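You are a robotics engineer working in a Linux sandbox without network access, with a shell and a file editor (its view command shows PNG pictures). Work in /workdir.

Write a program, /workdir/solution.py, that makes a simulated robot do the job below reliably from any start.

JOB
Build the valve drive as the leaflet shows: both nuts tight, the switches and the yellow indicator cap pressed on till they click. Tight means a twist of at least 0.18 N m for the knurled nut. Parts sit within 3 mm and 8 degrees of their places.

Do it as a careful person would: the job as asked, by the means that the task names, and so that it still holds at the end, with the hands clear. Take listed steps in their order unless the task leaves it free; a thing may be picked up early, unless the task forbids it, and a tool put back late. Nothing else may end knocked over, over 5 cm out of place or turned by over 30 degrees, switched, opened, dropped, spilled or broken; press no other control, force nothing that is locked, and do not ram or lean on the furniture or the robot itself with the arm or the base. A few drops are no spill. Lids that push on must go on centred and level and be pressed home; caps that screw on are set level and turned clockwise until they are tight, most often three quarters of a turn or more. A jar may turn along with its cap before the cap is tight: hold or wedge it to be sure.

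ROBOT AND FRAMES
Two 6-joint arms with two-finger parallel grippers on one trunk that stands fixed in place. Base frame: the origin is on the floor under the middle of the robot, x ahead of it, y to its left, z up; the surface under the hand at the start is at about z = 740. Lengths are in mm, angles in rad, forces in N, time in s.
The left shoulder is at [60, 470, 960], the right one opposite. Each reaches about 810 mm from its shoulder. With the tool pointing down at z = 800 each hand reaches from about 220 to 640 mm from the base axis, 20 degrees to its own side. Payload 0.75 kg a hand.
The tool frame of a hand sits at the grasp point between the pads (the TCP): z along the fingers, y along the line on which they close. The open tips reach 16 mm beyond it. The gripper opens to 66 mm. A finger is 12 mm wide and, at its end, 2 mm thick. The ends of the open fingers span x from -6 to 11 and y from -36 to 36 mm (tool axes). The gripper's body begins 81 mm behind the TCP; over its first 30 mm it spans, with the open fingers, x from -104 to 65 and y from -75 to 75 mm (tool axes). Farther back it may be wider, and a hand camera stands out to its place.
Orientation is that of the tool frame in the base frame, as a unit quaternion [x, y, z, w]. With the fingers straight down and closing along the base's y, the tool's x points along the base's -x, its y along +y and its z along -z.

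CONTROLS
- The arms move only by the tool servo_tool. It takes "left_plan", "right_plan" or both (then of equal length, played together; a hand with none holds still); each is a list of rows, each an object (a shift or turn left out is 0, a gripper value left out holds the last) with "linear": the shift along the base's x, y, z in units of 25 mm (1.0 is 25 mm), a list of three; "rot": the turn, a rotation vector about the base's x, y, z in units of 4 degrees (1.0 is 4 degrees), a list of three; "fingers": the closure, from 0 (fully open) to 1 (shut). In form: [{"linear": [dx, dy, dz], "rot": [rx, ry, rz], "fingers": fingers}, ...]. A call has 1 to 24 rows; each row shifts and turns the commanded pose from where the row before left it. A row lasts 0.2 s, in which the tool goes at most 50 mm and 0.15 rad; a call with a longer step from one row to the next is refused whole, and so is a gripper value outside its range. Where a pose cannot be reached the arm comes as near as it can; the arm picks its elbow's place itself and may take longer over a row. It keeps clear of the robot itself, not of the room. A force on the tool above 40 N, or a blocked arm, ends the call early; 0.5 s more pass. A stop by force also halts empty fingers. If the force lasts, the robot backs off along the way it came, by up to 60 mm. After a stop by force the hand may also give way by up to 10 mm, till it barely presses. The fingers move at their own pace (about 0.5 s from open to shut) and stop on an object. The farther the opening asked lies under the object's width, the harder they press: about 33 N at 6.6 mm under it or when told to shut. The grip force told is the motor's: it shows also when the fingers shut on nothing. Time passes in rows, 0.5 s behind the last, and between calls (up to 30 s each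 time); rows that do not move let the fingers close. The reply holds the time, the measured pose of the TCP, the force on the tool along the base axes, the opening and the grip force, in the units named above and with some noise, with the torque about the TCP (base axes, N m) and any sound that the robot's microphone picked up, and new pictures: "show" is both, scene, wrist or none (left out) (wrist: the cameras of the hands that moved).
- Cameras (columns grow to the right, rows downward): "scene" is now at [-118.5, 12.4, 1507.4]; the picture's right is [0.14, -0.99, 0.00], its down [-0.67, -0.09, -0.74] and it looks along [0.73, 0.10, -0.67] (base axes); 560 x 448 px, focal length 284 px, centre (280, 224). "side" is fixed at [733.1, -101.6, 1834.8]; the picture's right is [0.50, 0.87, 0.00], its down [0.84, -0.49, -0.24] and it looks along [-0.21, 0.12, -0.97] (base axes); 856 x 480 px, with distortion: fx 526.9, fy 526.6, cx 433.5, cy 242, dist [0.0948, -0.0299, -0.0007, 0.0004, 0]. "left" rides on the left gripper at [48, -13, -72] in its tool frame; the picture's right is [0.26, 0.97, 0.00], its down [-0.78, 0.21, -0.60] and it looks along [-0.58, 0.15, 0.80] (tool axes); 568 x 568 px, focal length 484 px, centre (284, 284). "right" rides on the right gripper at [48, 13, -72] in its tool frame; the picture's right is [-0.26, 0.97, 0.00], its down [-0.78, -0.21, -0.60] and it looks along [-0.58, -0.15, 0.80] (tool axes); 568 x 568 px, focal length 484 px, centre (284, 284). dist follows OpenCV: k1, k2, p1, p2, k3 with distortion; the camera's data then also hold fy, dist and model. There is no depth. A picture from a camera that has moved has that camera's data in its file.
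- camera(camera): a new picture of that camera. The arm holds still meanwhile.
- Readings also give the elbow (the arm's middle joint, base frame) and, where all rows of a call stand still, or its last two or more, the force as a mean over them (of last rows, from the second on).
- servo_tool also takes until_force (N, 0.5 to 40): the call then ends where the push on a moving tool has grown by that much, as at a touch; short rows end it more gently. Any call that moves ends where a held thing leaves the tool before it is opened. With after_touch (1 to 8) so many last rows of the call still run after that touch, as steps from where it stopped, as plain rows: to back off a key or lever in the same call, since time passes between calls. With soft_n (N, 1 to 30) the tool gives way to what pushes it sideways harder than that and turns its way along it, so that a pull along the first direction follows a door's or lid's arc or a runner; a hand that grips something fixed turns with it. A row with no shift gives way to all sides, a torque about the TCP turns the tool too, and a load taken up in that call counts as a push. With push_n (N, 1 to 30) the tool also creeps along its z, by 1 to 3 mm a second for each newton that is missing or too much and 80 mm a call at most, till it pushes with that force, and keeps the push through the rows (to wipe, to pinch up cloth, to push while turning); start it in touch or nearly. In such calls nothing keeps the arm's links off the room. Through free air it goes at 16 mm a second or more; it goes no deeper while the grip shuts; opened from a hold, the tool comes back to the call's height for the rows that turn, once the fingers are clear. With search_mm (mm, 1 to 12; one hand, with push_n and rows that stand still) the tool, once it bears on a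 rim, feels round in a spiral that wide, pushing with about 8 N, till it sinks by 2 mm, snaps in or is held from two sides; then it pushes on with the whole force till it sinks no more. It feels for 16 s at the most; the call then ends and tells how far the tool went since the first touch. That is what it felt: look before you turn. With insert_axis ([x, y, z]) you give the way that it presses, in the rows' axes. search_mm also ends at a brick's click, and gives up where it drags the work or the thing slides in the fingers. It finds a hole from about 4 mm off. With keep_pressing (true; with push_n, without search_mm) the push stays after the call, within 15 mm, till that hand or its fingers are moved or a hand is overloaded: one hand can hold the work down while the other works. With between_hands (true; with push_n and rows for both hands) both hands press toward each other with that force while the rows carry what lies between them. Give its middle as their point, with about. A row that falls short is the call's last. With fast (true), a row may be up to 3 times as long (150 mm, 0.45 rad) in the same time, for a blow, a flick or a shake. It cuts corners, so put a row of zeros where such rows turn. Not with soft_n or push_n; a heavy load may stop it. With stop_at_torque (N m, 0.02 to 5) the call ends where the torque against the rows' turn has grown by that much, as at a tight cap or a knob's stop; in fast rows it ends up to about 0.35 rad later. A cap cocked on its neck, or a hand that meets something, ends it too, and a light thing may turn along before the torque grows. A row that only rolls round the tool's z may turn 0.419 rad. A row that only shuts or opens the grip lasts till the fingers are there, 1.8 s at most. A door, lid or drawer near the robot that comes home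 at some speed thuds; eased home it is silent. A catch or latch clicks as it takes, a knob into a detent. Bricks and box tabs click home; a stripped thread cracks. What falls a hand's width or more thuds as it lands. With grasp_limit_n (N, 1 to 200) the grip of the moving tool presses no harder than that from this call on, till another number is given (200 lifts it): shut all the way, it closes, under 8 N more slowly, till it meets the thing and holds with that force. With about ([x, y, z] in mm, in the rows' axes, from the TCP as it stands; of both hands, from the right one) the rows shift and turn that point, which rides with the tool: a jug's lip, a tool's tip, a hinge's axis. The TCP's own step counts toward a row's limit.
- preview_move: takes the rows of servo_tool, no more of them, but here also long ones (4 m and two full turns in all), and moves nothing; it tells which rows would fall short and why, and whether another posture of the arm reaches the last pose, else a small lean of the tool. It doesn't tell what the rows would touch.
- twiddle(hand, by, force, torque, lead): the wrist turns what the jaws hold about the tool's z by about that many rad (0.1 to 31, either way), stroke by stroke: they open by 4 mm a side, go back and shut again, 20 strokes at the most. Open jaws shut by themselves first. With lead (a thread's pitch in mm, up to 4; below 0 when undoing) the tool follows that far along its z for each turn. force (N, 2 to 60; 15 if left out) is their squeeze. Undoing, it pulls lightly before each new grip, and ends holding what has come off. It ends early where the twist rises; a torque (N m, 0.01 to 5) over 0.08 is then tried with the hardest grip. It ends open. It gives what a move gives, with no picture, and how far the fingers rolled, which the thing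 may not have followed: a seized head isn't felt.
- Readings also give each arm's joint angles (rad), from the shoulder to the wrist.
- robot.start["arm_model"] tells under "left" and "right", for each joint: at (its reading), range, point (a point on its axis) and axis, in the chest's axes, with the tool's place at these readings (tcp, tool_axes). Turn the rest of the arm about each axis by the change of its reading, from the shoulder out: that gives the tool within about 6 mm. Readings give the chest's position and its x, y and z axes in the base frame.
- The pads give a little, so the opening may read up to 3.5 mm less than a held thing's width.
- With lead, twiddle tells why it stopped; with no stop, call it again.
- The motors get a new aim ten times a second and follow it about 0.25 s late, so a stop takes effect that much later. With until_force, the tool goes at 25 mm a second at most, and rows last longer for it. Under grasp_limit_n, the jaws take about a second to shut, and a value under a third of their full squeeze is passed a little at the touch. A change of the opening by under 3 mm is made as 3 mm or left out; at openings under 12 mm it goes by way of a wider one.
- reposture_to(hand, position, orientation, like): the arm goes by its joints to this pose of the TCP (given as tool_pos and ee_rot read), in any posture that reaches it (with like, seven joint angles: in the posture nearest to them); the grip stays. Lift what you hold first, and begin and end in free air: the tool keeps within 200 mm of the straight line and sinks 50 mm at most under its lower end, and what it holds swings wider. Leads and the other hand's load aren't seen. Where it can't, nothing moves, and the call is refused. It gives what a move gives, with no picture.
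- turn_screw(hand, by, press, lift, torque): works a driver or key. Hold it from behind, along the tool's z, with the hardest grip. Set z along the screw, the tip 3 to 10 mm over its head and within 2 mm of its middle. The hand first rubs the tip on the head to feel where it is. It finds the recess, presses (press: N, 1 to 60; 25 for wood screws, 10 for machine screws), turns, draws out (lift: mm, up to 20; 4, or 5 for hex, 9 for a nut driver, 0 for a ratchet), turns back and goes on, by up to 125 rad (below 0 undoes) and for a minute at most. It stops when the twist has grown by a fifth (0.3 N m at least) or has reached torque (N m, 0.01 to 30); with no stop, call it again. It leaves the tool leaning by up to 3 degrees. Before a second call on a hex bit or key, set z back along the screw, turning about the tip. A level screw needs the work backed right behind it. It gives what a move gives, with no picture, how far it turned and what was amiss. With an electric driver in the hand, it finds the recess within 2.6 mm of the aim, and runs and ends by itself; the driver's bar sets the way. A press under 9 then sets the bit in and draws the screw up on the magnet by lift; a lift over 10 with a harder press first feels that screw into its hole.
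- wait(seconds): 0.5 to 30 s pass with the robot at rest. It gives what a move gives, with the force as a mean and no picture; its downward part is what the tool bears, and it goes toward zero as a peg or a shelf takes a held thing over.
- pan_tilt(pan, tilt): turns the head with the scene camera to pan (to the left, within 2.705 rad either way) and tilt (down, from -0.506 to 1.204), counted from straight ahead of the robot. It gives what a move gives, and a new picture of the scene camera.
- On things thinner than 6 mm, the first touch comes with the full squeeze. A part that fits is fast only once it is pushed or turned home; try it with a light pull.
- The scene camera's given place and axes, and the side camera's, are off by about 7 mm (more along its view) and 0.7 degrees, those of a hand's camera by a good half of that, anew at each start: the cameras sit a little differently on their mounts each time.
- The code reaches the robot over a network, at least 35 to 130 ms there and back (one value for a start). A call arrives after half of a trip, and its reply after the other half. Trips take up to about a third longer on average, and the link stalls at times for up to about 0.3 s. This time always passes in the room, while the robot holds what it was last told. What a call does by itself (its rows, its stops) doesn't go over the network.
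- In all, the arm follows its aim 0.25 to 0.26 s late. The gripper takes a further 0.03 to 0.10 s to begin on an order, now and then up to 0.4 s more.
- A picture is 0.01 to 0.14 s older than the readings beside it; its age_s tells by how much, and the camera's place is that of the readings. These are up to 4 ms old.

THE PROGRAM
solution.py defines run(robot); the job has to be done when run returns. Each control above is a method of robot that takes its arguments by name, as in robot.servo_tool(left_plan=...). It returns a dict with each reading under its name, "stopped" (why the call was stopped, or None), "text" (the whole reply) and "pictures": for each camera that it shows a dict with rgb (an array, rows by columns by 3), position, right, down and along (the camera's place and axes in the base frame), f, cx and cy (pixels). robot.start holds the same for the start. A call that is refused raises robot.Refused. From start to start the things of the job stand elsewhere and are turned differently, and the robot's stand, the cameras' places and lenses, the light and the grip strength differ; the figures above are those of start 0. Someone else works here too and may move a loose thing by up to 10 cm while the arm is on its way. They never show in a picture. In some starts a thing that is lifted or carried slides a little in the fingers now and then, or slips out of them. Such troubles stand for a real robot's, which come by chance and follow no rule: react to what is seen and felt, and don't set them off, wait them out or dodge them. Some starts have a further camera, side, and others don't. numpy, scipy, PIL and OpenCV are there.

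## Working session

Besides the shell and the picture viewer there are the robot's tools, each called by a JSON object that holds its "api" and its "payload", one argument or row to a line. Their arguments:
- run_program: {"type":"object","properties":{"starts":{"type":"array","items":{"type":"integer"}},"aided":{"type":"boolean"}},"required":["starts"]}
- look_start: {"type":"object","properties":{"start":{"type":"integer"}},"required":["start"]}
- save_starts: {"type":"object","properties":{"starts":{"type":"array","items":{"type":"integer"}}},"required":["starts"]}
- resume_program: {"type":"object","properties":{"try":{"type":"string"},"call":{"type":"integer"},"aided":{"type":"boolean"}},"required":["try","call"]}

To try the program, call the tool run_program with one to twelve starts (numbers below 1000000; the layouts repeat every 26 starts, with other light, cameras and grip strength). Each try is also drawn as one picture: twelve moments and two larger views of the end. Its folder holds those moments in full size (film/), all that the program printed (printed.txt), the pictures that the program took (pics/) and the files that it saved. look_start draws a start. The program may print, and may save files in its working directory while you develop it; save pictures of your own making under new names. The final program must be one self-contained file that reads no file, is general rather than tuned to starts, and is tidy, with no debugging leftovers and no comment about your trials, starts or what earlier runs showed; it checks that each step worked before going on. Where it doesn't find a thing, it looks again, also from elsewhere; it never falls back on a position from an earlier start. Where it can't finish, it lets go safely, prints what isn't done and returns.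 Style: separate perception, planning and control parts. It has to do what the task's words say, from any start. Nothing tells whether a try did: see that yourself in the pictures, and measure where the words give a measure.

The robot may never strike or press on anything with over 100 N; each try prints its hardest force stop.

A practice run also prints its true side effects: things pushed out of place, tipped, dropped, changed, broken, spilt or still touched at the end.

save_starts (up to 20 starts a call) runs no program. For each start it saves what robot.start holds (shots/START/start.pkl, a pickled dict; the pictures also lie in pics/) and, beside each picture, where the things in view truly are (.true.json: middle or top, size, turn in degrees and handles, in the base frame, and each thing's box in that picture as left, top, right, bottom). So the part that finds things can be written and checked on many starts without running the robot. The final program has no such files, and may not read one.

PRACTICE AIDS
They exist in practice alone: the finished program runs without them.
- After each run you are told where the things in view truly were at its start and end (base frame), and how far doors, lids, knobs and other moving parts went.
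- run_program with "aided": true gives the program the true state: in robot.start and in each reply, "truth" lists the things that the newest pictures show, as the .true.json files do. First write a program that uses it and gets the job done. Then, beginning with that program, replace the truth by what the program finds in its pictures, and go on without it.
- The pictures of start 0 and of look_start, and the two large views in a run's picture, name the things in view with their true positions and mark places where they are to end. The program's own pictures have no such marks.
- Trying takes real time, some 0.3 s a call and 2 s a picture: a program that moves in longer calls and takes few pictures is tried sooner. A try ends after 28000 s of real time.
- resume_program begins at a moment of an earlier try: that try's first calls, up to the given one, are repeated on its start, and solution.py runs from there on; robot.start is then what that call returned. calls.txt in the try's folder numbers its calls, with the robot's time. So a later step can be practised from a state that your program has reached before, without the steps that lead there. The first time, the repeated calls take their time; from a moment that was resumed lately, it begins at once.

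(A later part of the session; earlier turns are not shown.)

```bash
cd /workdir; cat src/s10_geometry.py src/s20_models.py src/s22_job.py
```

```text
import copy
import functools
import itertools

import cv2
import numpy as np
from scipy.optimize import least_squares
from scipy.spatial import ConvexHull
from scipy.spatial.transform import Rotation

# =====================================================================================
# Geometry: poses are 4 x 4 matrices, lengths are mm, angles are rad
# =====================================================================================

DEG = np.pi / 180
X, Y, Z = np.eye(3)


def rot_x(a):
    c, s = np.cos(a), np.sin(a)
    return np.array([[1, 0, 0], [0, c, -s], [0, s, c]])


def rot_y(a):
    c, s = np.cos(a), np.sin(a)
    return np.array([[c, 0, s], [0, 1, 0], [-s, 0, c]])


def rot_z(a):
    c, s = np.cos(a), np.sin(a)
    return np.array([[c, -s, 0], [s, c, 0], [0, 0, 1]])


def rot(vector):
    return cv2.Rodrigues(np.asarray(vector, float))[0]


def rotvec(R):
    return Rotation.from_matrix(R).as_rotvec()


def pose(p=(0, 0, 0), R=None):
    T = np.eye(4)
    T[:3, 3] = p
    if R is not None:
        T[:3, :3] = R
    return T


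def inv(T):
    return pose(-T[:3, :3].T @ T[:3, 3], T[:3, :3].T)


def apply(T, points):
    return np.asarray(points, float) @ T[:3, :3].T + T[:3, 3]


def nudged(T, step):
    """T shifted by step[:3] and turned about its own origin by step[3:] (parent's axes)."""
    return pose(T[:3, 3] + step[:3], rot(step[3:]) @ T[:3, :3])


def shifted(T, shift):
    return pose(T[:3, 3] + shift, T[:3, :3])


def turned(T, vector, centre):
    """T turned by a rotation vector about a point."""
    R = rot(vector)
    return pose(centre + R @ (T[:3, 3] - centre), R @ T[:3, :3])


def gap(goal, T):
    """The step that nudges T onto goal."""
    return np.r_[goal[:3, 3] - T[:3, 3], rotvec(goal[:3, :3] @ T[:3, :3].T)]


def norm(v):
    return float(np.linalg.norm(v))


def unit(v):
    return v / max(norm(v), 1e-9)


def wrap(angle, period=2 * np.pi):
    return (angle + period / 2) % period - period / 2


def heading(v):
    return float(np.arctan2(v[1], v[0]))


def angle_between(a, b):
    return float(np.arccos(np.clip(unit(a) @ unit(b), -1, 1)))


def shortest_turn(a, b):
    """Rotation vector that takes direction a to direction b."""
    return unit(np.cross(a, b)) * angle_between(a, b)


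def skew(v):
    return np.array([[0, -v[2], v[1]], [v[2], 0, -v[0]], [-v[1], v[0], 0]])


class Body:
    """A rigid shape: convex solids that hide and collide, and edges that show in pictures."""

    def __init__(self):
        self.cylinders = np.zeros((0, 5))    # x, y, radius, bottom, top
        self.hulls = []                      # (corners, planes)
        self.outlines = np.zeros((0, 6))     # cylinders whose sides show, and their weight
        self.points = np.zeros((0, 3))
        self.tangents = np.zeros((0, 3))
        self.weights = np.zeros(0)

    def edge(self, points, tangents, weight):
        if weight:
            self.points = np.vstack([self.points, points])
            self.tangents = np.vstack([self.tangents, np.broadcast_to(tangents, points.shape)])
            self.weights = np.r_[self.weights, np.full(len(points), float(weight))]
        return self

    def line(self, a, b, count, weight=1.0):
        a, b = np.array(a, float), np.array(b, float)
        along = (np.arange(count)[:, None] + 0.5) / count
        return self.edge(a + along * (b - a), unit(b - a), weight)

    def circle(self, x, y, z, radius, count=32, weight=1.0, arc=(0, 2 * np.pi)):
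        a = arc[0] + (arc[1] - arc[0]) * (np.arange(count) + 0.5) / count
        c, s, o = np.cos(a), np.sin(a), np.zeros(count)
        return self.edge(np.c_[x + radius * c, y + radius * s, z + o], np.c_[-s, c, o], weight)

    def cylinder(self, x, y, radius, bottom, top, sides=1.0):
        self.cylinders = np.vstack([self.cylinders, [x, y, radius, bottom, top]])
        if sides:
            self.outlines = np.vstack([self.outlines, [x, y, radius, bottom, top, sides]])
        return self

    def hull(self, corners):
        corners = np.array(corners, float)
        planes = np.unique(ConvexHull(corners).equations.round(5), axis=0)
        self.hulls.append((corners, planes))
        return self

    def box(self, xs, ys, zs):
        return self.hull(list(itertools.product(xs, ys, zs)))

    def rectangle(self, xs, ys, z, counts, weight=1.0):
        for y in ys:
            self.line((xs[0], y, z), (xs[1], y, z), counts[0], weight)
        for x in xs:
            self.line((x, ys[0], z), (x, ys[1], z), counts[1], weight)
        return self

    def add(self, other, T, weight=1.0):
        """Join another body at pose T, which has to keep its cylinders upright."""
        def moved(rows):
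            rows = rows.copy()
            rows[:, :2] = rows[:, :2] @ T[:2, :2].T + T[:2, 3]
            rows[:, 3:5] += T[2, 3]
            return rows
        self.cylinders = np.vstack([self.cylinders, moved(other.cylinders)])
        for corners, planes in other.hulls:
            self.hulls.append((apply(T, corners), planes @ inv(T)))
        if weight:
            self.outlines = np.vstack([self.outlines, moved(other.outlines) * [1, 1, 1, 1, 1, weight]])
            self.points = np.vstack([self.points, apply(T, other.points)])
            self.tangents = np.vstack([self.tangents, other.tangents @ T[:3, :3].T])
            self.weights = np.r_[self.weights, other.weights * weight]
        return self

    def corners(self):
        """Points whose convex hull holds all solids."""
        a = np.arange(8) * np.pi / 4
        rings = [np.c_[x + 1.08 * radius * np.cos(a), y + 1.08 * radius * np.sin(a), np.full(8, z)]
                 for x, y, radius, bottom, top in self.cylinders for z in (bottom, top)]
        return np.vstack(rings + [corners for corners, _ in self.hulls])

    def edges(self, eye, per_side=8):
        """All edge samples as seen from eye, with the sides of the cylinders."""
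        x, y, radius, bottom, top, weight = self.outlines.T
        away = np.hypot(eye[0] - x, eye[1] - y)
        half = np.arccos(np.clip(radius / np.maximum(away, 1e-6), 0, 1))
        angle = np.arctan2(eye[1] - y, eye[0] - x)[:, None] + half[:, None] * [-1, 1]
        sides = np.empty((len(x), 2, per_side, 3))
        sides[..., 0] = (x[:, None] + radius[:, None] * np.cos(angle))[..., None]
        sides[..., 1] = (y[:, None] + radius[:, None] * np.sin(angle))[..., None]
        along = (np.arange(per_side) + 1) / (per_side + 1)
        sides[..., 2] = (bottom[:, None] + (top - bottom)[:, None] * along)[:, None]
        weight = np.repeat(weight * (away > 1.5 * radius), 2 * per_side)
        sides = sides.reshape(-1, 3)
        return (np.vstack([self.points, sides]),
                np.vstack([self.tangents, np.tile(Z, (len(sides), 1))]),
                np.r_[self.weights, weight])

    def hides(self, points, eye, margin=-0.15):
        """Which of the points lie behind the solids, grown by margin, as seen from eye."""
        ray = eye - points
        ray[np.abs(ray) < 1e-9] = 1e-9
        hidden = np.zeros(len(points), bool)
        if len(self.cylinders):
            x, y, radius, bottom, top = self.cylinders.T
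            ox, oy = points[:, :1] - x, points[:, 1:2] - y
            a = ray[:, :1] ** 2 + ray[:, 1:2] ** 2
            b = (ox * ray[:, :1] + oy * ray[:, 1:2]) / a
            root = np.sqrt(np.maximum(b * b - (ox * ox + oy * oy - (radius + margin) ** 2) / a, 0))
            low = (bottom - margin - points[:, 2:]) / ray[:, 2:]
            high = (top + margin - points[:, 2:]) / ray[:, 2:]
            enter = np.maximum(np.maximum(-b - root, np.minimum(low, high)), 0)
            leave = np.minimum(np.minimum(-b + root, np.maximum(low, high)), 1)
            hidden |= (leave > enter).any(1)
        for _, planes in self.hulls:
            height = points @ planes[:, :3].T + planes[:, 3] - margin
            rate = ray @ planes[:, :3].T
            cross = -height / np.where(np.abs(rate) < 1e-9, 1e-9, rate)
            enter = np.where(rate <= -1e-9, cross, 0).max(1)
            leave = np.where(rate > -1e-9, cross, 1).min(1)
            hidden |= np.minimum(leave, 1) > np.maximum(enter, 0)
        return hidden

    def distance(self, points):
        """Signed distance of points from the solids (a lower bound near the corners of hulls)."""
        nearest = np.full(points.shape[:-1], np.inf)
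        if len(self.cylinders):
            x, y, radius, bottom, top = self.cylinders.T
            out = np.hypot(points[..., :1] - x, points[..., 1:2] - y) - radius
            up = np.maximum(bottom - points[..., 2:], points[..., 2:] - top)
            apart = np.hypot(np.maximum(out, 0), np.maximum(up, 0))
            nearest = (apart + np.minimum(np.maximum(out, up), 0)).min(-1)
        for _, planes in self.hulls:
            nearest = np.minimum(nearest, (points @ planes[:, :3].T + planes[:, 3]).max(-1))
        return nearest
from s10_geometry import *  # LINK

# =====================================================================================
# Shapes of the gripper, the casting and the parts
# =====================================================================================

HANDS = ("left", "right")
SIDE = {"left": -1, "right": 1}
FULL_OPENING = 66.0
TIP = np.array([4.2, 0.0, 16.0])         # middle of the fingertips in the tool frame


def nominal_mount(hand):
    along = unit(np.array([-0.5766, -0.1529 * SIDE[hand], 0.8026]))
    right = unit(np.cross(along, Z))
    return pose([48.3, 12.94 * SIDE[hand], -72.0], np.c_[right, np.cross(along, right), along])


def finger_point(side, opening, x, back, out=0.0):
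    """A point of a finger, back mm behind its tip and out mm outside its inner face."""
    return (x, side * (opening / 2 + 0.088 * back + out), TIP[2] - back)


def fingers_body(opening):
    body = Body()
    for side in (-1, 1):
        def at(x, back, out=0.0):
            return finger_point(side, opening, x, back, out)
        body.line(at(9.2, 0), at(-0.8, 0), 8, 1.5)
        body.line(at(-0.8, 0), at(-17.8, 50), 24)
        body.line(at(9.2, 0), at(19.2, 50), 16, 0.5)
        body.line(at(9.2, 0, 1.6), at(19.2, 50, 18.6), 24)
        body.line(at(3.1, 18), at(8.8, 46), 12, 0.5)
        body.line(at(3.1, 18), at(-6.6, 46), 12, 0.5)
    return body


def finger_solids(opening):
    body = Body()
    for side in (-1, 1):
        def section(xs, back, thick):
            return [finger_point(side, opening, x, back, out) for x in xs for out in (0, thick)]
        body.hull(section((-0.8, 9.2), 0, 1.6) + section((-26.3, 24.2), 75, 27))
        body.hull(section((10, 21.5), 59, 23) + section((10, 29), 64, 26)
                  + section((10, 33), 72, 28) + section((10, 33), 85, 28))
    return body


@functools.lru_cache(64)
def gripper_points(hand, opening):
    """Points on the skin of the fingers and of the gripper's body (tool frame)."""
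    fingers, body = [], []
    for side in (-1, 1):
        for back in (0, 3, 7, 12, 18, 25, 33, 42, 52, 62, 72):
            across = np.linspace(-0.8 - 0.34 * back, 9.2 + 0.2 * back + 9 * (back > 65), 3 + back // 20)
            fingers += [finger_point(side, opening, x, back, out)
                        for x in across for out in (0, 1.6 + 0.34 * back)]
    rail = (-24, 34), (-75, 75), (-104, -80)
    camera = (38, 64), (13 * SIDE[hand] - 13, 13 * SIDE[hand] + 13), (-97, -71)
    bracket = (-108, -58), (-26, 26), (-140, -99)
    for xs, ys, zs in (rail, camera, bracket):
        grid = [np.linspace(a, b, int((b - a) / 13) + 1) for a, b in (xs, ys)]
        body += [(x, y, z) for x in grid[0] for y in grid[1] for z in zs if z == zs[1] or x in xs or y in ys]
    return np.array(fingers), np.array(body)


# The casting's frame lies on the bench under its middle, with x toward the output wheel.
BENCH_Z = 740.0
DECK = 24.0
MOTOR_X, PIN_X, BUSH_X, POST_X = -55.0, (-34.0, -10.0, 17.0), 47.0, (-96.0, 96.0)
SHOULDERS = (45.0, 52.0, 59.0)
RING_TOP, PIN_TOP, BUSH_TOP, POST_TOP = 29.0, 81.0, 65.0, 95.0
TRAY_FLOOR, TRAY_RIM, PLATE = 5.0, 9.0, 4.8
SWITCH_X, SWITCH_Y = 13.0, 16.3
LABEL_X, LABEL_Y = (-85.0, -25.3), (-20.3, -13.9)


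def casting_body():
    body = Body()
    body.box((-124.6, 124.6), (-54.7, 54.7), (0, 13.3))
    body.rectangle((-124.6, 124.6), (-54.7, 54.7), 13.3, (50, 24))
    body.box((-111.1, 111.1), (-33.7, 33.7), (13.3, 22.5))
    body.rectangle((-111.1, 111.1), (-33.7, 33.7), 22.5, (44, 14), 0.7)
    for x, y in itertools.product((-76, 76), (-26, 26)):
        body.circle(x, y, DECK + 0.65, 3.5, 16, 1.5)
    body.cylinder(MOTOR_X, 0, 16, 22.5, RING_TOP, 0)
    body.circle(MOTOR_X, 0, 28.7, 15.6, 40, 0.7).circle(MOTOR_X, 0, DECK, 16, 40, 0.5)
    for x, shoulder in zip(PIN_X, SHOULDERS):
        body.cylinder(x, 0, 4, 22.5, shoulder - 0.2).cylinder(x, 0, 2.5, shoulder - 0.2, PIN_TOP - 2)
        body.circle(x, 0, shoulder - 0.2, 4, 12).circle(x, 0, DECK, 4, 12)
        body.circle(x, 0, PIN_TOP - 2, 2.5, 10, 0.5)
    body.cylinder(BUSH_X, 0, 10.5, 22.5, 53.5).cylinder(BUSH_X, 0, 7.4, 53.5, BUSH_TOP)
    body.circle(BUSH_X, 0, BUSH_TOP, 7.4, 24).circle(BUSH_X, 0, BUSH_TOP, 4.9, 24)
    body.circle(BUSH_X, 0, 53.5, 7.4, 24).circle(BUSH_X, 0, 53.5, 10.5, 24, 0.5)
    body.circle(BUSH_X, 0, DECK, 10.5, 24)
    for x in POST_X:
        body.cylinder(x, 0, 3.8, 22.5, POST_TOP - 1)
        body.circle(x, 0, DECK, 3.8, 12).circle(x, 0, POST_TOP - 1.2, 3.8, 12, 0.5)
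    return body


def tray_body(side):
    """The rim and the rests of a tray; its floor is left out."""
    body = Body()
    for s in (-1, 1):
        body.box((s * 101, s * 105), (-119, 119), (0, 9)).box((-105, 105), (s * 115, s * 119), (0, 9))
        if side == "right":
            xs, ys = (37, 89), (s * 67, s * 75)
            body.box(xs, ys, (0, 14.5)).rectangle(xs, ys, 14.5, (12, 2))
    if side == "left":
        body.cylinder(67, -79, 8.4, 0, 20.4).circle(67, -79, 20.4, 8.4, 16).circle(67, -79, 20.4, 5.5, 16)
    body.rectangle((-105, 105), (-119, 119), 9, (36, 40))
    return body.rectangle((-101, 101), (-115, 115), 9, (24, 26), 0.4)


def leaflet_body():
    """The sheet on its stand: x points away from the reader, the origin is under its lower edge."""
    def at(y, up):
        return up * np.sin(30 * DEG), y, up * np.cos(30 * DEG)
    body = Body().hull([at(y, up) for y in (-210, 210) for up in (0, 297)] + [(160, -210, 0), (160, 210, 0)])
    for y in (-210, 210):
        body.line(at(y, 0), at(y, 297), 30)
    return body.line(at(-210, 0), at(210, 0), 40).line(at(-210, 297), at(210, 297), 40)


def toothed(body, count, z):
    """Add the upper edges of a ring of module 1 teeth."""
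    radius = count / 2
    for k in range(count):
        def at(out, aside):
            return rot_z(2 * np.pi * k / count) @ [radius + out, aside, z]
        body.line(at(1.05, -0.35), at(1.05, 0.35), 1, 0.7)
        for s in (-1, 1):
            body.line(at(-0.6, s * (radius - 0.6) / radius), at(0.8, s * 0.5), 1)
    return body


def motor_body():
    body = Body().cylinder(0, 0, 14, 0, 19, 0.5).cylinder(0, 0, 6, 19, 29, 0).circle(0, 0, 29.2, 1.4, 10)
    for z in (8.8, 15.2, 18.7):
        body.circle(0, 0, z, 13.95, 40)
    return toothed(body.circle(0, 0, 19, 13.4, 40, 0.4), 12, 29)


def gear_body(teeth):
    body = Body().cylinder(0, 0, teeth / 2 - 0.5, 0, 5.8, 0).cylinder(0, 0, 6, 5.8, 15, 0)
    return toothed(body.circle(0, 0, 15, 2.55, 20, 2), teeth, 5.8)


def wheel_body():
    body = Body().cylinder(0, 0, 4.5, 0, 24, 0.5).cylinder(0, 0, 23.5, 24, 29.8, 0)
    body.cylinder(0, 0, 5.05, 29.8, 67.8, 2).circle(0, 0, 69, 3.85, 20).circle(0, 0, 29.8, 5.05, 20)
    return toothed(body, 48, 29.8)


def sleeve_body():
    body = Body().cylinder(0, 0, 9.1, 0, 52, 2).circle(0, 0, 0, 9.1).circle(0, 0, 52, 9.1)
    return body.circle(0, 0, 52, 5.5, 20, 0.5).circle(0, 0, 51.9, 4.1, 20, 0.7)


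def plate_body():
    xs, ys = (-110, 110), (-26.05, 26.05)
    body = Body().box(xs, ys, (0, PLATE)).rectangle(xs, ys, PLATE, (60, 16)).rectangle(xs, ys, 0, (60, 16), 0.5)
    for x, radius in zip(POST_X + PIN_X + (BUSH_X,), (4.3, 4.3, 2.95, 2.95, 2.95, 5.5)):
        body.circle(x, 0, PLATE, radius, 20, 1.5)
    for x, y in itertools.product((SWITCH_X - 9, SWITCH_X + 9), (-SWITCH_Y, SWITCH_Y)):
        body.cylinder(x, y, 1.4, PLATE, 12, 0.7).circle(x, y, PLATE, 1.4, 8, 0.5)
    return body.rectangle(LABEL_X, LABEL_Y, PLATE + 0.1, (24, 5))


def nut_body():
    body = Body().cylinder(0, 0, 12.6, 0, 14, 0.5).circle(0, 0, 14, 12.35, 48)
    return body.circle(0, 0, 14, 4.3, 24).circle(0, 0, 0.2, 12.7, 48, 0.4)


def switch_body():
    xs, ys, button = (-13.75, 13.75), (-5.7, 5.7), ((-3.9, 3.9), (-2.45, 2.45))
    body = Body().box(xs, ys, (0, 16.7)).box(*button, (16.7, 18.8))
    for z, weight in ((0, 1), (9, 0.5), (16.7, 1)):
        body.rectangle(xs, ys, z, (14, 6), weight)
    for x, y in itertools.product(xs, ys):
        body.line((x, y, 0), (x, y, 16.7), 9)
    return body.rectangle(*button, 16.7, (6, 4)).rectangle(*button, 18.8, (6, 4))


def cam_body():
    """The nose points along -y."""
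    body = Body().cylinder(0, 0, 11.5, 0, 9).cylinder(0, -10.7, 5, 0, 9)
    for z, weight in ((9, 1), (0, 0.7)):
        body.circle(0, 0, z, 11.5, 40, weight, (-65 * DEG, 245 * DEG))
        body.circle(0, -10.7, z, 5, 14, weight, (175 * DEG, 365 * DEG))
    return body.circle(0, 0, 9, 6.3, 20, 0.4).circle(0, 0, 8.9, 5.15, 24)


def cap_body():
    body = Body().cylinder(0, 0, 13, 0, 12.5).cylinder(0, 0, 11, 12.5, 15, 0).circle(0, 0, 0, 13, 40)
    body.circle(0, 0, 12.5, 13, 40, 0.7).circle(0, 0, 15, 11, 40, 0.5)
    return body.rectangle((-10, 10), (-1.35, 1.35), 15.1, (14, 3))
from s20_models import *  # LINK

# =====================================================================================
# The job: the kinds of part, how each can be held, and the leaflet's steps
# =====================================================================================


def annulus(z, radius, bore):
    a = np.arange(36) * 2.4
    r = np.linspace(bore + 0.25 * (radius - bore), radius - 0.2 * (radius - bore), 36)
    return np.c_[r * np.cos(a), r * np.sin(a), np.full(36, z)]


def lattice(xs, ys, zs):
    return np.array(list(itertools.product(xs, ys, zs)), float)


class Kind:
    """A kind of part. Its frame is under its middle, with z up as it is fitted."""

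    def __init__(self, name, body, side, copies, holds, face, colour, yaw_period=0.0, marks=None):
        self.name, self.body = name, body
        self.side = side                 # the tray that it lies on or near
        self.copies = copies             # turns about z that leave it the same; 0 for a round part
        self.holds = holds               # (azimuths, width, places for the fingertips from best to worst)
        self.face = face                 # (height, radius, bore) of its most telling round face
        self.colour = colour
        self.marks = marks or [(colour, annulus(*face))]      # (colour, points that show it)
        self.yaw_period = yaw_period     # of the teeth, or of the whole outline
        corners = body.corners()
        self.height = float(corners[:, 2].max())
        self.radius = float(np.linalg.norm(corners[:, :2], axis=1).max())


def all_round(width, *heights):
    return [([0], width, [(0, 0, z) for z in heights])]


def gear_kind(name, teeth, colour):
    return Kind(name, gear_body(teeth), "left", 0, all_round(11, 7.5), (5.8, teeth / 2 - 1, 3), colour,
                2 * np.pi / teeth)


def cam_kind(colour):
    azimuths = [a + turn for a in (-8, 0, 8, 57, 65, 75, 90, 105, 115, 123) for turn in (0, 180)]
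    holds = [([a], 27.2 if abs(wrap(a, 180)) < 30 else 23, [(0, -2.1 * (abs(wrap(a, 180)) < 30), z) for z in (2.2, 4.8)])
             for a in azimuths]
    return Kind(colour + " cam", cam_body(), "right", 1, holds, (9, 11.5, 6.3), colour, 2 * np.pi)


MOTOR = Kind("motor", motor_body(), "left", 0, all_round(28, 8.5, 12), (29, 6, 1.5), "brass", np.pi / 6)
GEARS = gear_kind("white gear", 30, "white"), gear_kind("yellow gear", 36, "yellow"), gear_kind("red gear", 42, "red")
WHEEL = Kind("output wheel", wheel_body(), "left", 0, all_round(10, 35, 46, 58), (29.8, 23, 6), "black", np.pi / 24)
SLEEVE = Kind("sleeve", sleeve_body(), "left", 0, all_round(18, 30, 42), (52, 9, 5), "beige")
TOP_PLATE = Kind("top plate", plate_body(), "right", 1,
                 [([0, 180], 52, [(x, 0, z) for z in (-2.5, 1.2) for x in (0, -12, 12, -26, 26)])], None, "teal",
                 marks=[("teal", lattice(range(-83, -26, 4), (-19.5, -14.7), [PLATE]))])
NUT = Kind("nut", nut_body(), "right", 0, all_round(26, 3.5, 7), (14, 12.3, 4.6), "brass")
SWITCH = Kind("switch", switch_body(), "right", 2, [([0], 12, [(0, 0, 8)]), ([90], 28, [(0, 0, 8)])], (11, 8, 0), "black",
              marks=[("black", np.vstack([lattice((-10, -7, 7, 10), (-5.7, 5.7), (4, 8, 12)),
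                                          lattice((-11, -8, 8, 11), (-3, 3), (0, 16.7))])),
                     ("orange", np.vstack([lattice((-2, 0, 2), (-1, 1), [18.8]), lattice((-2, 0, 2), (-2.45, 2.45), [17.9])]))])
CAMS = cam_kind("green"), cam_kind("orange")
CAP = Kind("indicator cap", cap_body(), "right", 2, [(range(0, 180, 15), 26, [(0, 0, 3.5), (0, 0, 6.5)])],
           (15, 11.5, 0), "yellow", np.pi)


class Step:
    """One part of the leaflet: its seat on the casting, and the heights at which it meets a guide."""

    def __init__(self, kind, x, y, z, *entries, proud=0.0):
        self.kind, self.seat, self.entries = kind, pose([x, y, z]), entries
        self.rest = shifted(self.seat, proud * Z)      # where it lies till it is screwed or pressed home

    def holds(self, T):
        """Whether a part at this pose (casting's frame) is in its place, fastened or not."""
        yaw = wrap(heading(T[:3, 0]), 2 * np.pi / self.kind.copies) if self.kind.copies else 0.0
        return (norm(T[:2, 3] - self.seat[:2, 3]) < 2.5 and self.seat[2, 3] - 3 < T[2, 3] < self.rest[2, 3] + 2.5
                and angle_between(T[:3, 2], Z) < 5 * DEG and abs(yaw) < 5.5 * DEG)


PLATE_Z = DECK + 52
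PLATE_TOP = PLATE_Z + PLATE
SHAFT_TOP = 110.5
THREAD_PITCH, NUT_WIDTH = 1.25, 24.5
STEPS = ([Step(MOTOR, MOTOR_X, 0, DECK, RING_TOP)]
         + [Step(gear, x, 0, z, PIN_TOP + 1) for gear, x, z in zip(GEARS, PIN_X, SHOULDERS)]
         + [Step(WHEEL, BUSH_X, 0, SHAFT_TOP - 69, BUSH_TOP)]
         + [Step(SLEEVE, x, 0, DECK, POST_TOP) for x in POST_X]
         + [Step(TOP_PLATE, 0, 0, PLATE_Z, SHAFT_TOP, POST_TOP)]
         + [Step(NUT, x, 0, PLATE_TOP, POST_TOP, proud=7.2) for x in POST_X]
         + [Step(SWITCH, SWITCH_X, y, PLATE_TOP, PLATE_Z + 13, proud=1.7) for y in (-SWITCH_Y, SWITCH_Y)]
         + [Step(cam, BUSH_X, 0, PLATE_TOP + 9 * i, SHAFT_TOP) for i, cam in enumerate(CAMS)]
         + [Step(CAP, BUSH_X, 0, PLATE_TOP + 19, SHAFT_TOP, proud=2.0)])
KINDS = list(dict.fromkeys(step.kind for step in STEPS))

# Parts that click home: the height of the face to press on, the fingers' opening, and the fingers' azimuths.
PRESSED = {SWITCH: (16.7, 14.0, [a + turn for a in (90, 78, 102, 66, 114) for turn in (0, 180)]),
           CAP: (15.0, 6.0, range(0, 360, 15))}
```

```bash
cd /workdir; cat src/s25_kinematics.py src/s30_tracking.py src/s35_calibration.py src/s38_room.py
```

```text
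from s20_models import *  # LINK

# =====================================================================================
# Kinematics of the arms (joints: base, shoulder, elbow, forearm roll, wrist pitch, wrist roll)
# =====================================================================================

SHOULDER = {"left": np.array([60.0, 470.0, 960.0]), "right": np.array([60.0, -470.0, 960.0])}
UPPER_ARM = np.array([60.0, 0.0, 300.0])
FOREARM, HAND_LENGTH = 300.0, 199.5
REACH = 598.0            # farthest useful distance of the wrist from the shoulder
STIFFNESS = np.array([72.0, 280.0, 240.0, 46.0, 95.0, 10.4]) * 1e3      # N mm / rad


def forward(hand, q, with_jacobian=False):
    side = SIDE[hand]
    base = rot_z(side * q[0])
    upper = base @ rot_y(q[1])
    fore = upper @ rot_y(q[2])
    rolled = fore @ rot_z(side * q[3])
    R = rolled @ rot_y(q[4]) @ rot_z(side * q[5])
    elbow = SHOULDER[hand] + upper @ UPPER_ARM
    wrist = elbow + FOREARM * fore[:, 2]
    T = pose(wrist + HAND_LENGTH * R[:, 2], R)
    if not with_jacobian:
        return T
    axes = np.array([side * Z, base[:, 1], base[:, 1], side * fore[:, 2], rolled[:, 1], side * R[:, 2]])
    pivots = np.array([SHOULDER[hand], SHOULDER[hand], elbow, wrist, wrist, wrist])
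    return T, np.vstack([np.cross(axes, T[:3, 3] - pivots).T, axes.T])


def wrist_of(hand, T):
    return T[..., :3, 3] - HAND_LENGTH * T[..., :3, 2] - SHOULDER[hand]


def inverse(hand, T):
    """Joint angles, elbow up, of one pose or a stack of them; out of reach the arm is stretched."""
    side, upper, offset = SIDE[hand], norm(UPPER_ARM), np.arctan2(UPPER_ARM[0], UPPER_ARM[2])
    x, y, z = np.moveaxis(wrist_of(hand, T), -1, 0)
    bend = np.arccos(np.clip((x * x + y * y + z * z - upper ** 2 - FOREARM ** 2) / (2 * upper * FOREARM), -1, 1))
    shoulder = np.arctan2(np.hypot(x, y), z) - offset
    shoulder = shoulder - np.arctan2(FOREARM * np.sin(bend), upper + FOREARM * np.cos(bend))
    base, pitch = np.arctan2(y, x)[..., None], (shoulder + bend + offset)[..., None]
    radial = np.cos(base) * T[..., 0, :3] + np.sin(base) * T[..., 1, :3]
    across = np.cos(base) * T[..., 1, :3] - np.sin(base) * T[..., 0, :3]
    below = np.cos(pitch) * radial - np.sin(pitch) * T[..., 2, :3]
    along = np.sin(pitch) * radial + np.cos(pitch) * T[..., 2, :3]
    return np.stack([side * base[..., 0], shoulder, bend + offset, side * np.arctan2(across[..., 2], below[..., 2]),
                     np.arccos(np.clip(along[..., 2], -1, 1)), side * np.arctan2(along[..., 1], -along[..., 0])], -1)


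def lag_of(q):
    """How far each joint's command has to lead it: for its sag, and either way for its friction."""
    upper, fore, hand = np.sin(np.cumsum(q[[1, 2, 4]]))
    sag = [0, -10.8 - 12.3 * upper - 4.6 * fore - 10.9 * hand, -0.8 - 1.1 * upper - 6 * fore + 9.5 * hand,
           0, 0.3 + 1.2 * hand, 0]
    friction = [0.5 + 3.3 * abs(upper), 9 + 10.5 * abs(upper), 6.9, 3.9, 2.6, 2.7]
    return np.array(sag) * 1e-3, np.array(friction) * 1e-3


def bearing(hand, point):
    return heading(point[:2] - SHOULDER[hand][:2])


def tool_axes(azimuth, lean=0.0):
    """Fingers down and leaning toward the azimuth, with the camera behind and below them."""
    return rot_z(azimuth) @ rot_y(np.pi - lean)


def strain(hand, T, offsets, limit):
    """0 for an easy posture, more near the arm's limits or its singular wrist, infinite beyond."""
    q = inverse(hand, T) - offsets
    reach = np.linalg.norm(wrist_of(hand, T), axis=-1)
    shares = np.stack([(reach - 575) / (REACH - 575), (q[..., 1] - 1.1) / 0.09, (q[..., 2] - 2.35) / 0.3,
                       (np.abs(q[..., 3]) - 0.8) / 1.0, (0.55 - q[..., 4]) / 0.3, (q[..., 4] - 1.85) / 0.25,
                       (np.abs(q[..., 5]) - 2.0) / 0.88])
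    return np.where(shares.max(0) <= limit, (np.maximum(shares, 0) ** 2).sum(0), np.inf)
from s20_models import *  # LINK

# =====================================================================================
# Perception: fitting a known shape to the edges of a picture
# =====================================================================================

OPPONENT = np.array([[0.33, 0.34, 0.33], [0.8, -0.8, 0.0], [0.4, 0.4, -0.8]], np.float32)
EDGE_CONTRAST = 0.02     # slope of log brightness per pixel that counts as half an edge
DIRECTIONS = 8


class Picture:
    """One camera picture with its lens, its colour slopes and what is known to be in front."""

    def __init__(self, shot):
        self.rgb = np.asarray(shot["rgb"])
        self.height, self.width = self.rgb.shape[:2]
        self.focal = float(shot["f"])
        self.centre = np.array([shot["cx"], shot["cy"]], float) - 0.5
        axes = np.array([shot["right"], shot["down"], shot["along"]], float).T
        self.reading = pose(shot["position"], Rotation.from_matrix(axes).as_matrix())
        self.camera = self.reading       # best belief of the camera's pose in the room
        self.hand = self.joints = self.grey = None      # of a hand's camera
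        self.blockers = []               # (body, pose in the camera's frame, margin)
        smooth = cv2.GaussianBlur(self.rgb.astype(np.float32), (0, 0), 0.7)
        self.colour = np.log(smooth + 16) @ OPPONENT.T
        self.slope_u = cv2.Scharr(self.colour, cv2.CV_32F, 1, 0, scale=1 / 32)
        self.slope_v = cv2.Scharr(self.colour, cv2.CV_32F, 0, 1, scale=1 / 32)
        self._ridges = {}

    def screened(self, blockers):
        """The same picture with other things known to be in front."""
        other = copy.copy(self)
        other.blockers = blockers
        return other

    def project(self, points):
        return points[..., :2] / np.maximum(points[..., 2:], 1.0) * self.focal + self.centre

    def rays(self, pixels):
        flat = (np.asarray(pixels, float) - self.centre) / self.focal
        return np.concatenate([flat, np.ones(flat.shape[:-1] + (1,))], -1)

    def on_level(self, pixels, z):
        """Where the rays through these pixels meet a level plane of the room."""
        rays = self.rays(pixels) @ self.camera[:3, :3].T
        return self.camera[:3, 3] + rays * (z - self.camera[2, 3]) / np.minimum(rays[..., 2:], -0.05)

    def spread(self, shift, turn):
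        """Covariance in the camera's axes from standard deviations in the room's."""
        return spread_of(shift, turn, self.camera[:3, :3].T)

    def shows(self, points, border=3):
        """Which points (camera frame) are in the picture and not behind a blocker."""
        pixels = self.project(points)
        seen = (points[:, 2] > 20) & (pixels > border).all(1)
        seen &= (pixels < [self.width - 1 - border, self.height - 1 - border]).all(1)
        for body, T, margin in self.blockers:
            back = inv(T)
            seen[seen] = ~body.hides(apply(back, points[seen]), back[:3, 3], margin)
        return seen

    def sample(self, image, pixels):
        pixels = pixels.astype(np.float32)
        return cv2.remap(image, pixels[..., 0], pixels[..., 1], cv2.INTER_LINEAR,
                         borderMode=cv2.BORDER_REPLICATE)

    def profiles(self, pixels, normals, offsets):
        """Edge strength across each sample, for edges that run the expected way."""
        tangents = normals[:, ::-1] * [-1, 1]
        line = pixels[:, None] + offsets[None, :, None] * normals[:, None]
        du = sum(self.sample(self.slope_u, line + s * tangents[:, None]) for s in (-1, 0, 1)) / 3
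        dv = sum(self.sample(self.slope_v, line + s * tangents[:, None]) for s in (-1, 0, 1)) / 3
        nu, nv = normals[:, 0, None, None], normals[:, 1, None, None]
        across = np.linalg.norm(du * nu + dv * nv, axis=-1)
        along = np.linalg.norm(dv * nu - du * nv, axis=-1)
        return across, np.maximum(across - 1.2 * along, 0)

    def ridges(self, spread):
        """Per direction, how near each pixel is to an edge across that direction."""
        if not self._ridges:
            uu, vv = (self.slope_u ** 2).sum(-1), (self.slope_v ** 2).sum(-1)
            uv = (self.slope_u * self.slope_v).sum(-1)
            layers = []
            for a in np.arange(DIRECTIONS) * np.pi / DIRECTIONS:
                c, s = np.float32(np.cos(a)), np.float32(np.sin(a))
                across = np.maximum(c * c * uu + 2 * c * s * uv + s * s * vv, 0)
                along = np.maximum(uu + vv - across, 0)
                strength = np.maximum(np.sqrt(across) - 1.5 * np.sqrt(along) - 0.003, 0)
                layers.append(strength / (strength + EDGE_CONTRAST))
            self._ridges[0] = layers
        if spread not in self._ridges:
            disc = cv2.getStructuringElement(cv2.MORPH_ELLIPSE, (2 * spread - 1,) * 2)
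            layers = [cv2.GaussianBlur(cv2.dilate(layer, disc), (0, 0), 0.7 * spread)
                      for layer in self._ridges[0]]
            layers = np.array(layers)
            self._ridges[spread] = layers - 0.5 * layers.mean(0)
        return self._ridges[spread]


class Fit:
    """A body's pose in the camera's frame, what the edges tell of it, and how well they agree."""

    def __init__(self, T, information=None, agreement=0.0, support=0.0):
        self.pose = T
        self.information = np.zeros((6, 6)) if information is None else information
        self.agreement = agreement       # share of the expected edges that were found
        self.support = support           # their summed weight


def visible_edges(picture, body, T):
    """Index, camera-frame point, pixel, pixel normal and weight of each edge sample in view."""
    eye = inv(T)[:3, 3]
    points, tangents, weights = body.edges(eye)
    index = np.flatnonzero(weights > 0)
    index = index[picture.shows(apply(T, points[index]))]
    index = index[~body.hides(points[index], eye)]
    seen = apply(T, points[index])
    pixels = picture.project(seen)
    run = picture.project(seen + 0.01 * tangents[index] @ T[:3, :3].T) - pixels
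    normals = run[:, ::-1] * [1, -1] / np.maximum(np.linalg.norm(run, axis=1), 1e-9)[:, None]
    return index, seen, pixels, normals, weights[index]


def edge_candidates(picture, pixels, normals, reach, keep=4):
    """Offsets and strengths (0 to 1) of the clearest edges across each sample."""
    step = 0.5 if reach <= 5 else 1.0
    offsets = np.arange(-reach, reach + step / 2, step)
    across, clear = picture.profiles(pixels, normals, offsets)
    before, here, after = across[:, :-2], across[:, 1:-1], across[:, 2:]
    strength = np.maximum(clear[:, 1:-1] - 0.003, 0) * ((here >= before) & (here > after))
    place = offsets[1:-1] + 0.5 * step * (before - after) / np.minimum(before - 2 * here + after, -1e-9)
    best = np.argsort(-strength, axis=1)[:, :keep]
    strength = np.take_along_axis(strength, best, 1)
    place = np.where(strength > 0, np.take_along_axis(place, best, 1), 0)
    return place, strength / (strength + EDGE_CONTRAST)


def edge_jacobian(picture, seen, normals, origin):
    """Pixels that each sample moves along its normal per unit of a nudge."""
    scale = picture.focal / seen[:, 2]
    shift = np.c_[normals, -(normals * seen[:, :2]).sum(1) / seen[:, 2]] * scale[:, None]
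    return np.c_[shift, np.cross(seen - origin, shift)]


def refine(picture, body, T, expected, covariance, reaches=(8, 4, 3)):
    """Pull the pose T onto the picture's edges, held by a prior (expected, covariance)."""
    prior = np.linalg.inv(covariance)
    for reach in reaches:
        _, seen, pixels, normals, weights = visible_edges(picture, body, T)
        if len(seen) < 8:
            return Fit(expected)
        place, strength = edge_candidates(picture, pixels, normals, reach)
        J = edge_jacobian(picture, seen, normals, T[:3, 3])
        pull = prior @ gap(expected, T)
        step = np.zeros(6)
        for spread in np.geomspace(reach / 2, max(reach / 5, 0.7), 5):
            miss = place - (J @ step)[:, None]
            share = strength * np.exp(-0.5 * (miss / spread) ** 2)
            share /= share.sum(1, keepdims=True) + 0.15
            trust = weights / (2.0 * max(spread, 1.0) ** 2)
            information = (J.T * (trust * share.sum(1))) @ J
            step = np.linalg.solve(information + prior, J.T @ (trust * (share * place).sum(1)) + pull)
        T = nudged(T, step)
    near = np.exp(-0.5 * (place - (J @ step)[:, None]) ** 2)
    support = float(weights @ (np.minimum(2 * strength, 1) * near).max(1))
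    return Fit(T, information, support / weights.sum(), support)


def direction_layers(normals):
    return np.round(np.arctan2(normals[:, 1], normals[:, 0]) / np.pi * DIRECTIONS).astype(int) % DIRECTIONS


def search(picture, body, expected, covariance, rng, keep=3, count=1500):
    """Likely poses within the prior, found by drawing many and narrowing down on the best."""
    _, seen, _, normals, weights = visible_edges(picture, body, expected)
    if len(seen) < 8:
        return []
    some = rng.permutation(len(seen))[:250]
    arms, normals, weights = seen[some] - expected[:3, 3], normals[some], weights[some]
    layer = direction_layers(normals)
    root = np.linalg.cholesky(covariance)
    J = edge_jacobian(picture, seen[some], normals, expected[:3, 3])
    wander = np.sqrt(((J @ root) ** 2).sum(1).mean())
    arms = arms.astype(np.float32)

    def merit(draws, spread):
        steps = draws @ root.T
        turns = Rotation.from_rotvec(steps[:, 3:]).as_matrix().astype(np.float32)
        origins = (expected[:3, 3] + steps[:, None, :3]).astype(np.float32)
        pixels = picture.project(arms @ turns.transpose(0, 2, 1) + origins) + 0.5
        u = np.clip(pixels[..., 0], 0, picture.width - 1).astype(int)
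        v = np.clip(pixels[..., 1], 0, picture.height - 1).astype(int)
        return picture.ridges(spread)[layer, v, u] @ weights / weights.sum() - 0.002 * (draws ** 2).sum(1)

    # Draws are scattered most in the directions that move the edges least.
    moves, axes = np.linalg.eigh((J @ root).T @ (J @ root) / len(J))
    draws = np.vstack([np.zeros(6), rng.normal(size=(count, 6))])
    for spread in [s for s in (6, 6, 3, 3, 2) if s <= max(wander, 3)]:
        best = draws[np.argsort(-merit(draws, spread))[:40]]
        scatter = np.minimum(0.6 * spread / np.sqrt(np.maximum(moves, 1e-9)), 0.5)
        draws = np.vstack([best, np.repeat(best, 20, 0) + (rng.normal(size=(800, 6)) * scatter) @ axes.T])
    found = []
    for draw in draws[np.argsort(-merit(draws, 2))[:200]]:
        if all(np.sqrt(np.mean((J @ root @ (draw - other)) ** 2)) > 3 for other in found):
            found.append(draw)
            if len(found) == keep:
                break
    return [nudged(expected, root @ draw) for draw in found]


def locate(picture, body, expected, covariance, rng, keep=3):
    """The best fit of a body near its expected pose in the camera's frame."""
    prior = np.linalg.inv(covariance)

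    def merit(fit):
        off = gap(fit.pose, expected)
        return fit.agreement - 0.003 * off @ prior @ off
    starts = search(picture, body, expected, covariance, rng, keep)
    fits = [refine(picture, body, T, expected, covariance, (6, 3, 3)) for T in starts]
    return max(fits, key=merit, default=Fit(expected))


def spread_of(shift, turn, axes=np.eye(3)):
    """Covariance of a pose from its standard deviations along and about the given axes."""
    covariance = np.zeros((6, 6))
    covariance[:3, :3] = axes * (np.ones(3) * shift) ** 2 @ axes.T
    covariance[3:, 3:] = axes * (np.ones(3) * turn) ** 2 @ axes.T
    return covariance


def carried(covariance, lever):
    """Covariance of a point that lies at lever from the origin of an uncertain pose."""
    A = np.eye(6)
    A[:3, 3:] = -skew(lever)
    return A @ covariance @ A.T


def rotated(matrix, R):
    """A covariance or information matrix in other axes."""
    A = np.kron(np.eye(2), R)
    return A @ matrix @ A.T


def sweep(picture, body, centre, ranges, pitch, yaws, spread, keep=3):
    """The poses on a grid on the bench (room frame) at which the body's edges match best."""
    steps = np.array(list(itertools.product(*(np.arange(-r, r + 1, pitch) for r in ranges), [0])), np.float32)
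    to_camera, ridges, found = inv(picture.camera), picture.ridges(spread), []
    shifts = (steps @ to_camera[:3, :3].T).astype(np.float32)
    for yaw in yaws:
        T = pose([centre[0], centre[1], BENCH_Z], rot_z(yaw))
        _, seen, _, normals, weights = (a[::max(1, len(a) // 120)] for a in visible_edges(picture, body, to_camera @ T))
        if len(seen) < 20:
            continue
        pixels = picture.project(seen.astype(np.float32) + shifts[:, None]) + 0.5
        u = np.clip(pixels[..., 0], 0, picture.width - 1).astype(int)
        v = np.clip(pixels[..., 1], 0, picture.height - 1).astype(int)
        merits = ridges[direction_layers(normals), v, u] @ weights / weights.sum()
        found += [(merits[i], shifted(T, steps[i])) for i in np.argsort(-merits)[:3]]
    poses = []
    for _, T in sorted(found, key=lambda item: -item[0]):
        if len(poses) < keep and all(norm(gap(T, other) * [1, 1, 1, 0, 0, 100]) > 20 for other in poses):
            poses.append(T)
    return poses
from s25_kinematics import *  # LINK
from s30_tracking import *  # LINK

# =====================================================================================
# Perception: where the hands and their cameras truly are
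# =====================================================================================


class Calibration:
    """Kalman filter over the joints' zero errors, the camera mounts and the casting's place."""

    JOINTS = {"left": slice(0, 6), "right": slice(12, 18)}
    MOUNT = {"left": slice(6, 12), "right": slice(18, 24)}
    CASTING = slice(24, 27)
    PLAY = np.array([0.7, 0.7, 0.8, 1.5, 1.5, 1.2]) * 1e-3      # what differs from look to look

    def __init__(self):
        self.state = np.zeros(27)
        one_hand = [0.012, 0.008, 0.012, 0.04, 0.025, 0.06] + [3.5] * 3 + [0.35 * DEG] * 3
        self.covariance = np.diag(np.array(one_hand * 2 + [0, 0, 0]) ** 2)
        self.last_joints = {}

    def offsets(self, hand):
        return self.state[self.JOINTS[hand]]

    def mount(self, hand):
        return nudged(nominal_mount(hand), self.state[self.MOUNT[hand]])

    def tool(self, hand, joints):
        return forward(hand, joints + self.offsets(hand))

    def camera(self, hand, joints):
        return self.tool(hand, joints) @ self.mount(hand)

    def casting(self):
        x, y, yaw = self.state[self.CASTING]
        return pose([x, y, BENCH_Z], rot_z(yaw))

    def set_casting(self, T):
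        self.state[self.CASTING] = T[0, 3], T[1, 3], heading(T[:3, 0])
        self.loosen(25)

    def loosen(self, shift):
        """The casting stands free, and may have been pushed about this far."""
        self.covariance[self.CASTING, self.CASTING] += np.diag(np.array([shift, shift, shift / 180]) ** 2)

    def _linearised(self, predict):
        here, state = predict(), self.state
        J = np.zeros((6, len(state)))
        for i in range(len(state)):
            self.state = state.copy()
            self.state[i] += 1e-5
            J[:, i] = gap(predict(), here) / 1e-5
        self.state = state
        return here, J

    def _noise(self, hand, J):
        by_joints = J[:, self.JOINTS[hand]] * self.PLAY
        return by_joints @ by_joints.T + spread_of(0.15, 0.03 * DEG)

    def _in_camera(self, hand, joints, thing):
        return lambda: inv(self.camera(hand, joints)) @ thing()

    def expect(self, hand, joints, thing=None):
        """Pose and covariance in the hand's camera of a pose in the room (by default the casting)."""
        T, J = self._linearised(self._in_camera(hand, joints, self.casting if thing is None else lambda: thing))
        return T, J @ self.covariance @ J.T + self._noise(hand, J)

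    def _update(self, hand, predict, fit):
        before = self.state.copy()
        blur = np.linalg.inv(fit.information + np.linalg.inv(spread_of(100, 1.0)))
        for _ in range(3):
            T, J = self._linearised(predict)
            S = J @ self.covariance @ J.T + self._noise(hand, J) + blur
            gain = self.covariance @ J.T @ np.linalg.inv(S)
            self.state = before + gain @ (gap(fit.pose, T) + J @ (self.state - before))
        self.covariance = self.covariance - gain @ S @ gain.T
        self.covariance = (self.covariance + self.covariance.T) / 2

    def drift(self, hand, joints):
        """The zero errors change a little with the posture."""
        moved = norm((joints - self.last_joints.get(hand, joints))[:5])
        self.last_joints[hand] = joints
        block = self.JOINTS[hand]
        self.covariance[block, block] += np.diag(self.PLAY ** 2) * (0.03 + min(moved, 0.6))

    def saw_fingers(self, hand, fit):
        self._update(hand, lambda: inv(self.mount(hand)), fit)

    def saw_casting(self, hand, joints, fit):
        self._update(hand, self._in_camera(hand, joints, self.casting), fit)
from s22_job import *  # LINK
from s35_calibration import *  # LINK

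# =====================================================================================
# Perception: what is believed to stand on the bench
# =====================================================================================

FAR = 30.0               # clearances beyond this do not matter


class Thing:
    def __init__(self, body, T, kind=None, quality=0.0):
        self.body, self.pose, self.kind, self.quality = body, T, kind, quality
        self.corners = body.corners()
        self.fast = False                # screwed tight or clicked home

    @property
    def middle(self):
        return apply(self.pose, [0, 0, self.kind.height / 2])


class Room:
    """The casting with what is fitted to it, the trays, the leaflet and the loose parts."""

    def __init__(self, calibration):
        self.calibration = calibration
        self.assembly = casting_body()
        self.casting_found = False
        self.fitted = []
        self.trays = {}
        self.leaflet = None
        self.parts = []
        self.lost = {}                   # by kind, where a part that has gone was last

    def things(self):
        casting = Thing(self.assembly, self.calibration.casting()) if self.casting_found else None
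        return [thing for thing in (casting, self.leaflet, *self.trays.values(), *self.parts) if thing]

    def of_kind(self, kind):
        return [part for part in self.parts if part.kind is kind]

    def missing(self, kind):
        wanted = sum(step.kind is kind and step not in self.fitted for step in STEPS)
        return wanted - len(self.of_kind(kind))

    def note(self, found):
        """Take in a part that was seen, unless a better sighting claims its place or its kind is complete."""
        rivals = [part for part in self.parts if norm(part.middle - found.middle) < (60 if found.kind is TOP_PLATE else 13)
                  and (part.kind is TOP_PLATE) == (found.kind is TOP_PLATE)]
        if not rivals and self.missing(found.kind) <= 0:
            rivals = sorted(self.of_kind(found.kind), key=lambda part: part.quality)[:1] or [found]
        if all(part.quality < found.quality for part in rivals):
            self.parts = [part for part in self.parts if part not in rivals] + [found]

    def lose(self, part):
        self.parts.remove(part)
        self.lost[part.kind] = part.middle

    def on_casting(self, T):
        return inv(self.calibration.casting()) @ T

    def fit(self, step, part):
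        """The part has become one with the casting. Teeth and cams may turn, so their edges are not used."""
        self.parts.remove(part)
        self.fitted.append(step)
        self.assembly.add(part.body, step.seat, 0.0 if part.kind.yaw_period else 0.8)

    def floor(self, point):
        """Height of the bench or tray under a point."""
        for tray in self.trays.values():
            if (np.abs(apply(inv(tray.pose), [*point[:2], 0])[:2]) < [103, 117]).all():
                return BENCH_Z + TRAY_FLOOR
        return BENCH_Z

    def support(self, points):
        """Height of the highest bench, tray floor or tray rim under these points."""
        height = BENCH_Z
        for tray in self.trays.values():
            outside = (np.abs(apply(inv(tray.pose), points)[:, :2]) - [105, 119]).max(1)
            if outside.min() < 1:
                height = max(height, BENCH_Z + (TRAY_FLOOR if outside.max() < -5 else TRAY_RIM))
        return height

    def clearance(self, points, *without):
        """Distance of points from everything that stands up from the bench and the trays' floors."""
        flat = points.reshape(-1, 3)
        nearest = np.full(len(flat), FAR)
        x, y, z = np.ascontiguousarray(flat.T)
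        for thing in self.things():
            if thing in without:
                continue
            corners = apply(thing.pose, thing.corners)
            low, high = corners.min(0) - FAR, corners.max(0) + FAR
            near = np.flatnonzero((z < high[2]) & (x > low[0]) & (x < high[0]) & (y > low[1]) & (y < high[1]))
            if len(near):
                distance = thing.body.distance(apply(inv(thing.pose), flat[near]))
                nearest[near] = np.minimum(nearest[near], distance - 6 * (thing is self.leaflet))
        return nearest.reshape(points.shape[:-1])
```

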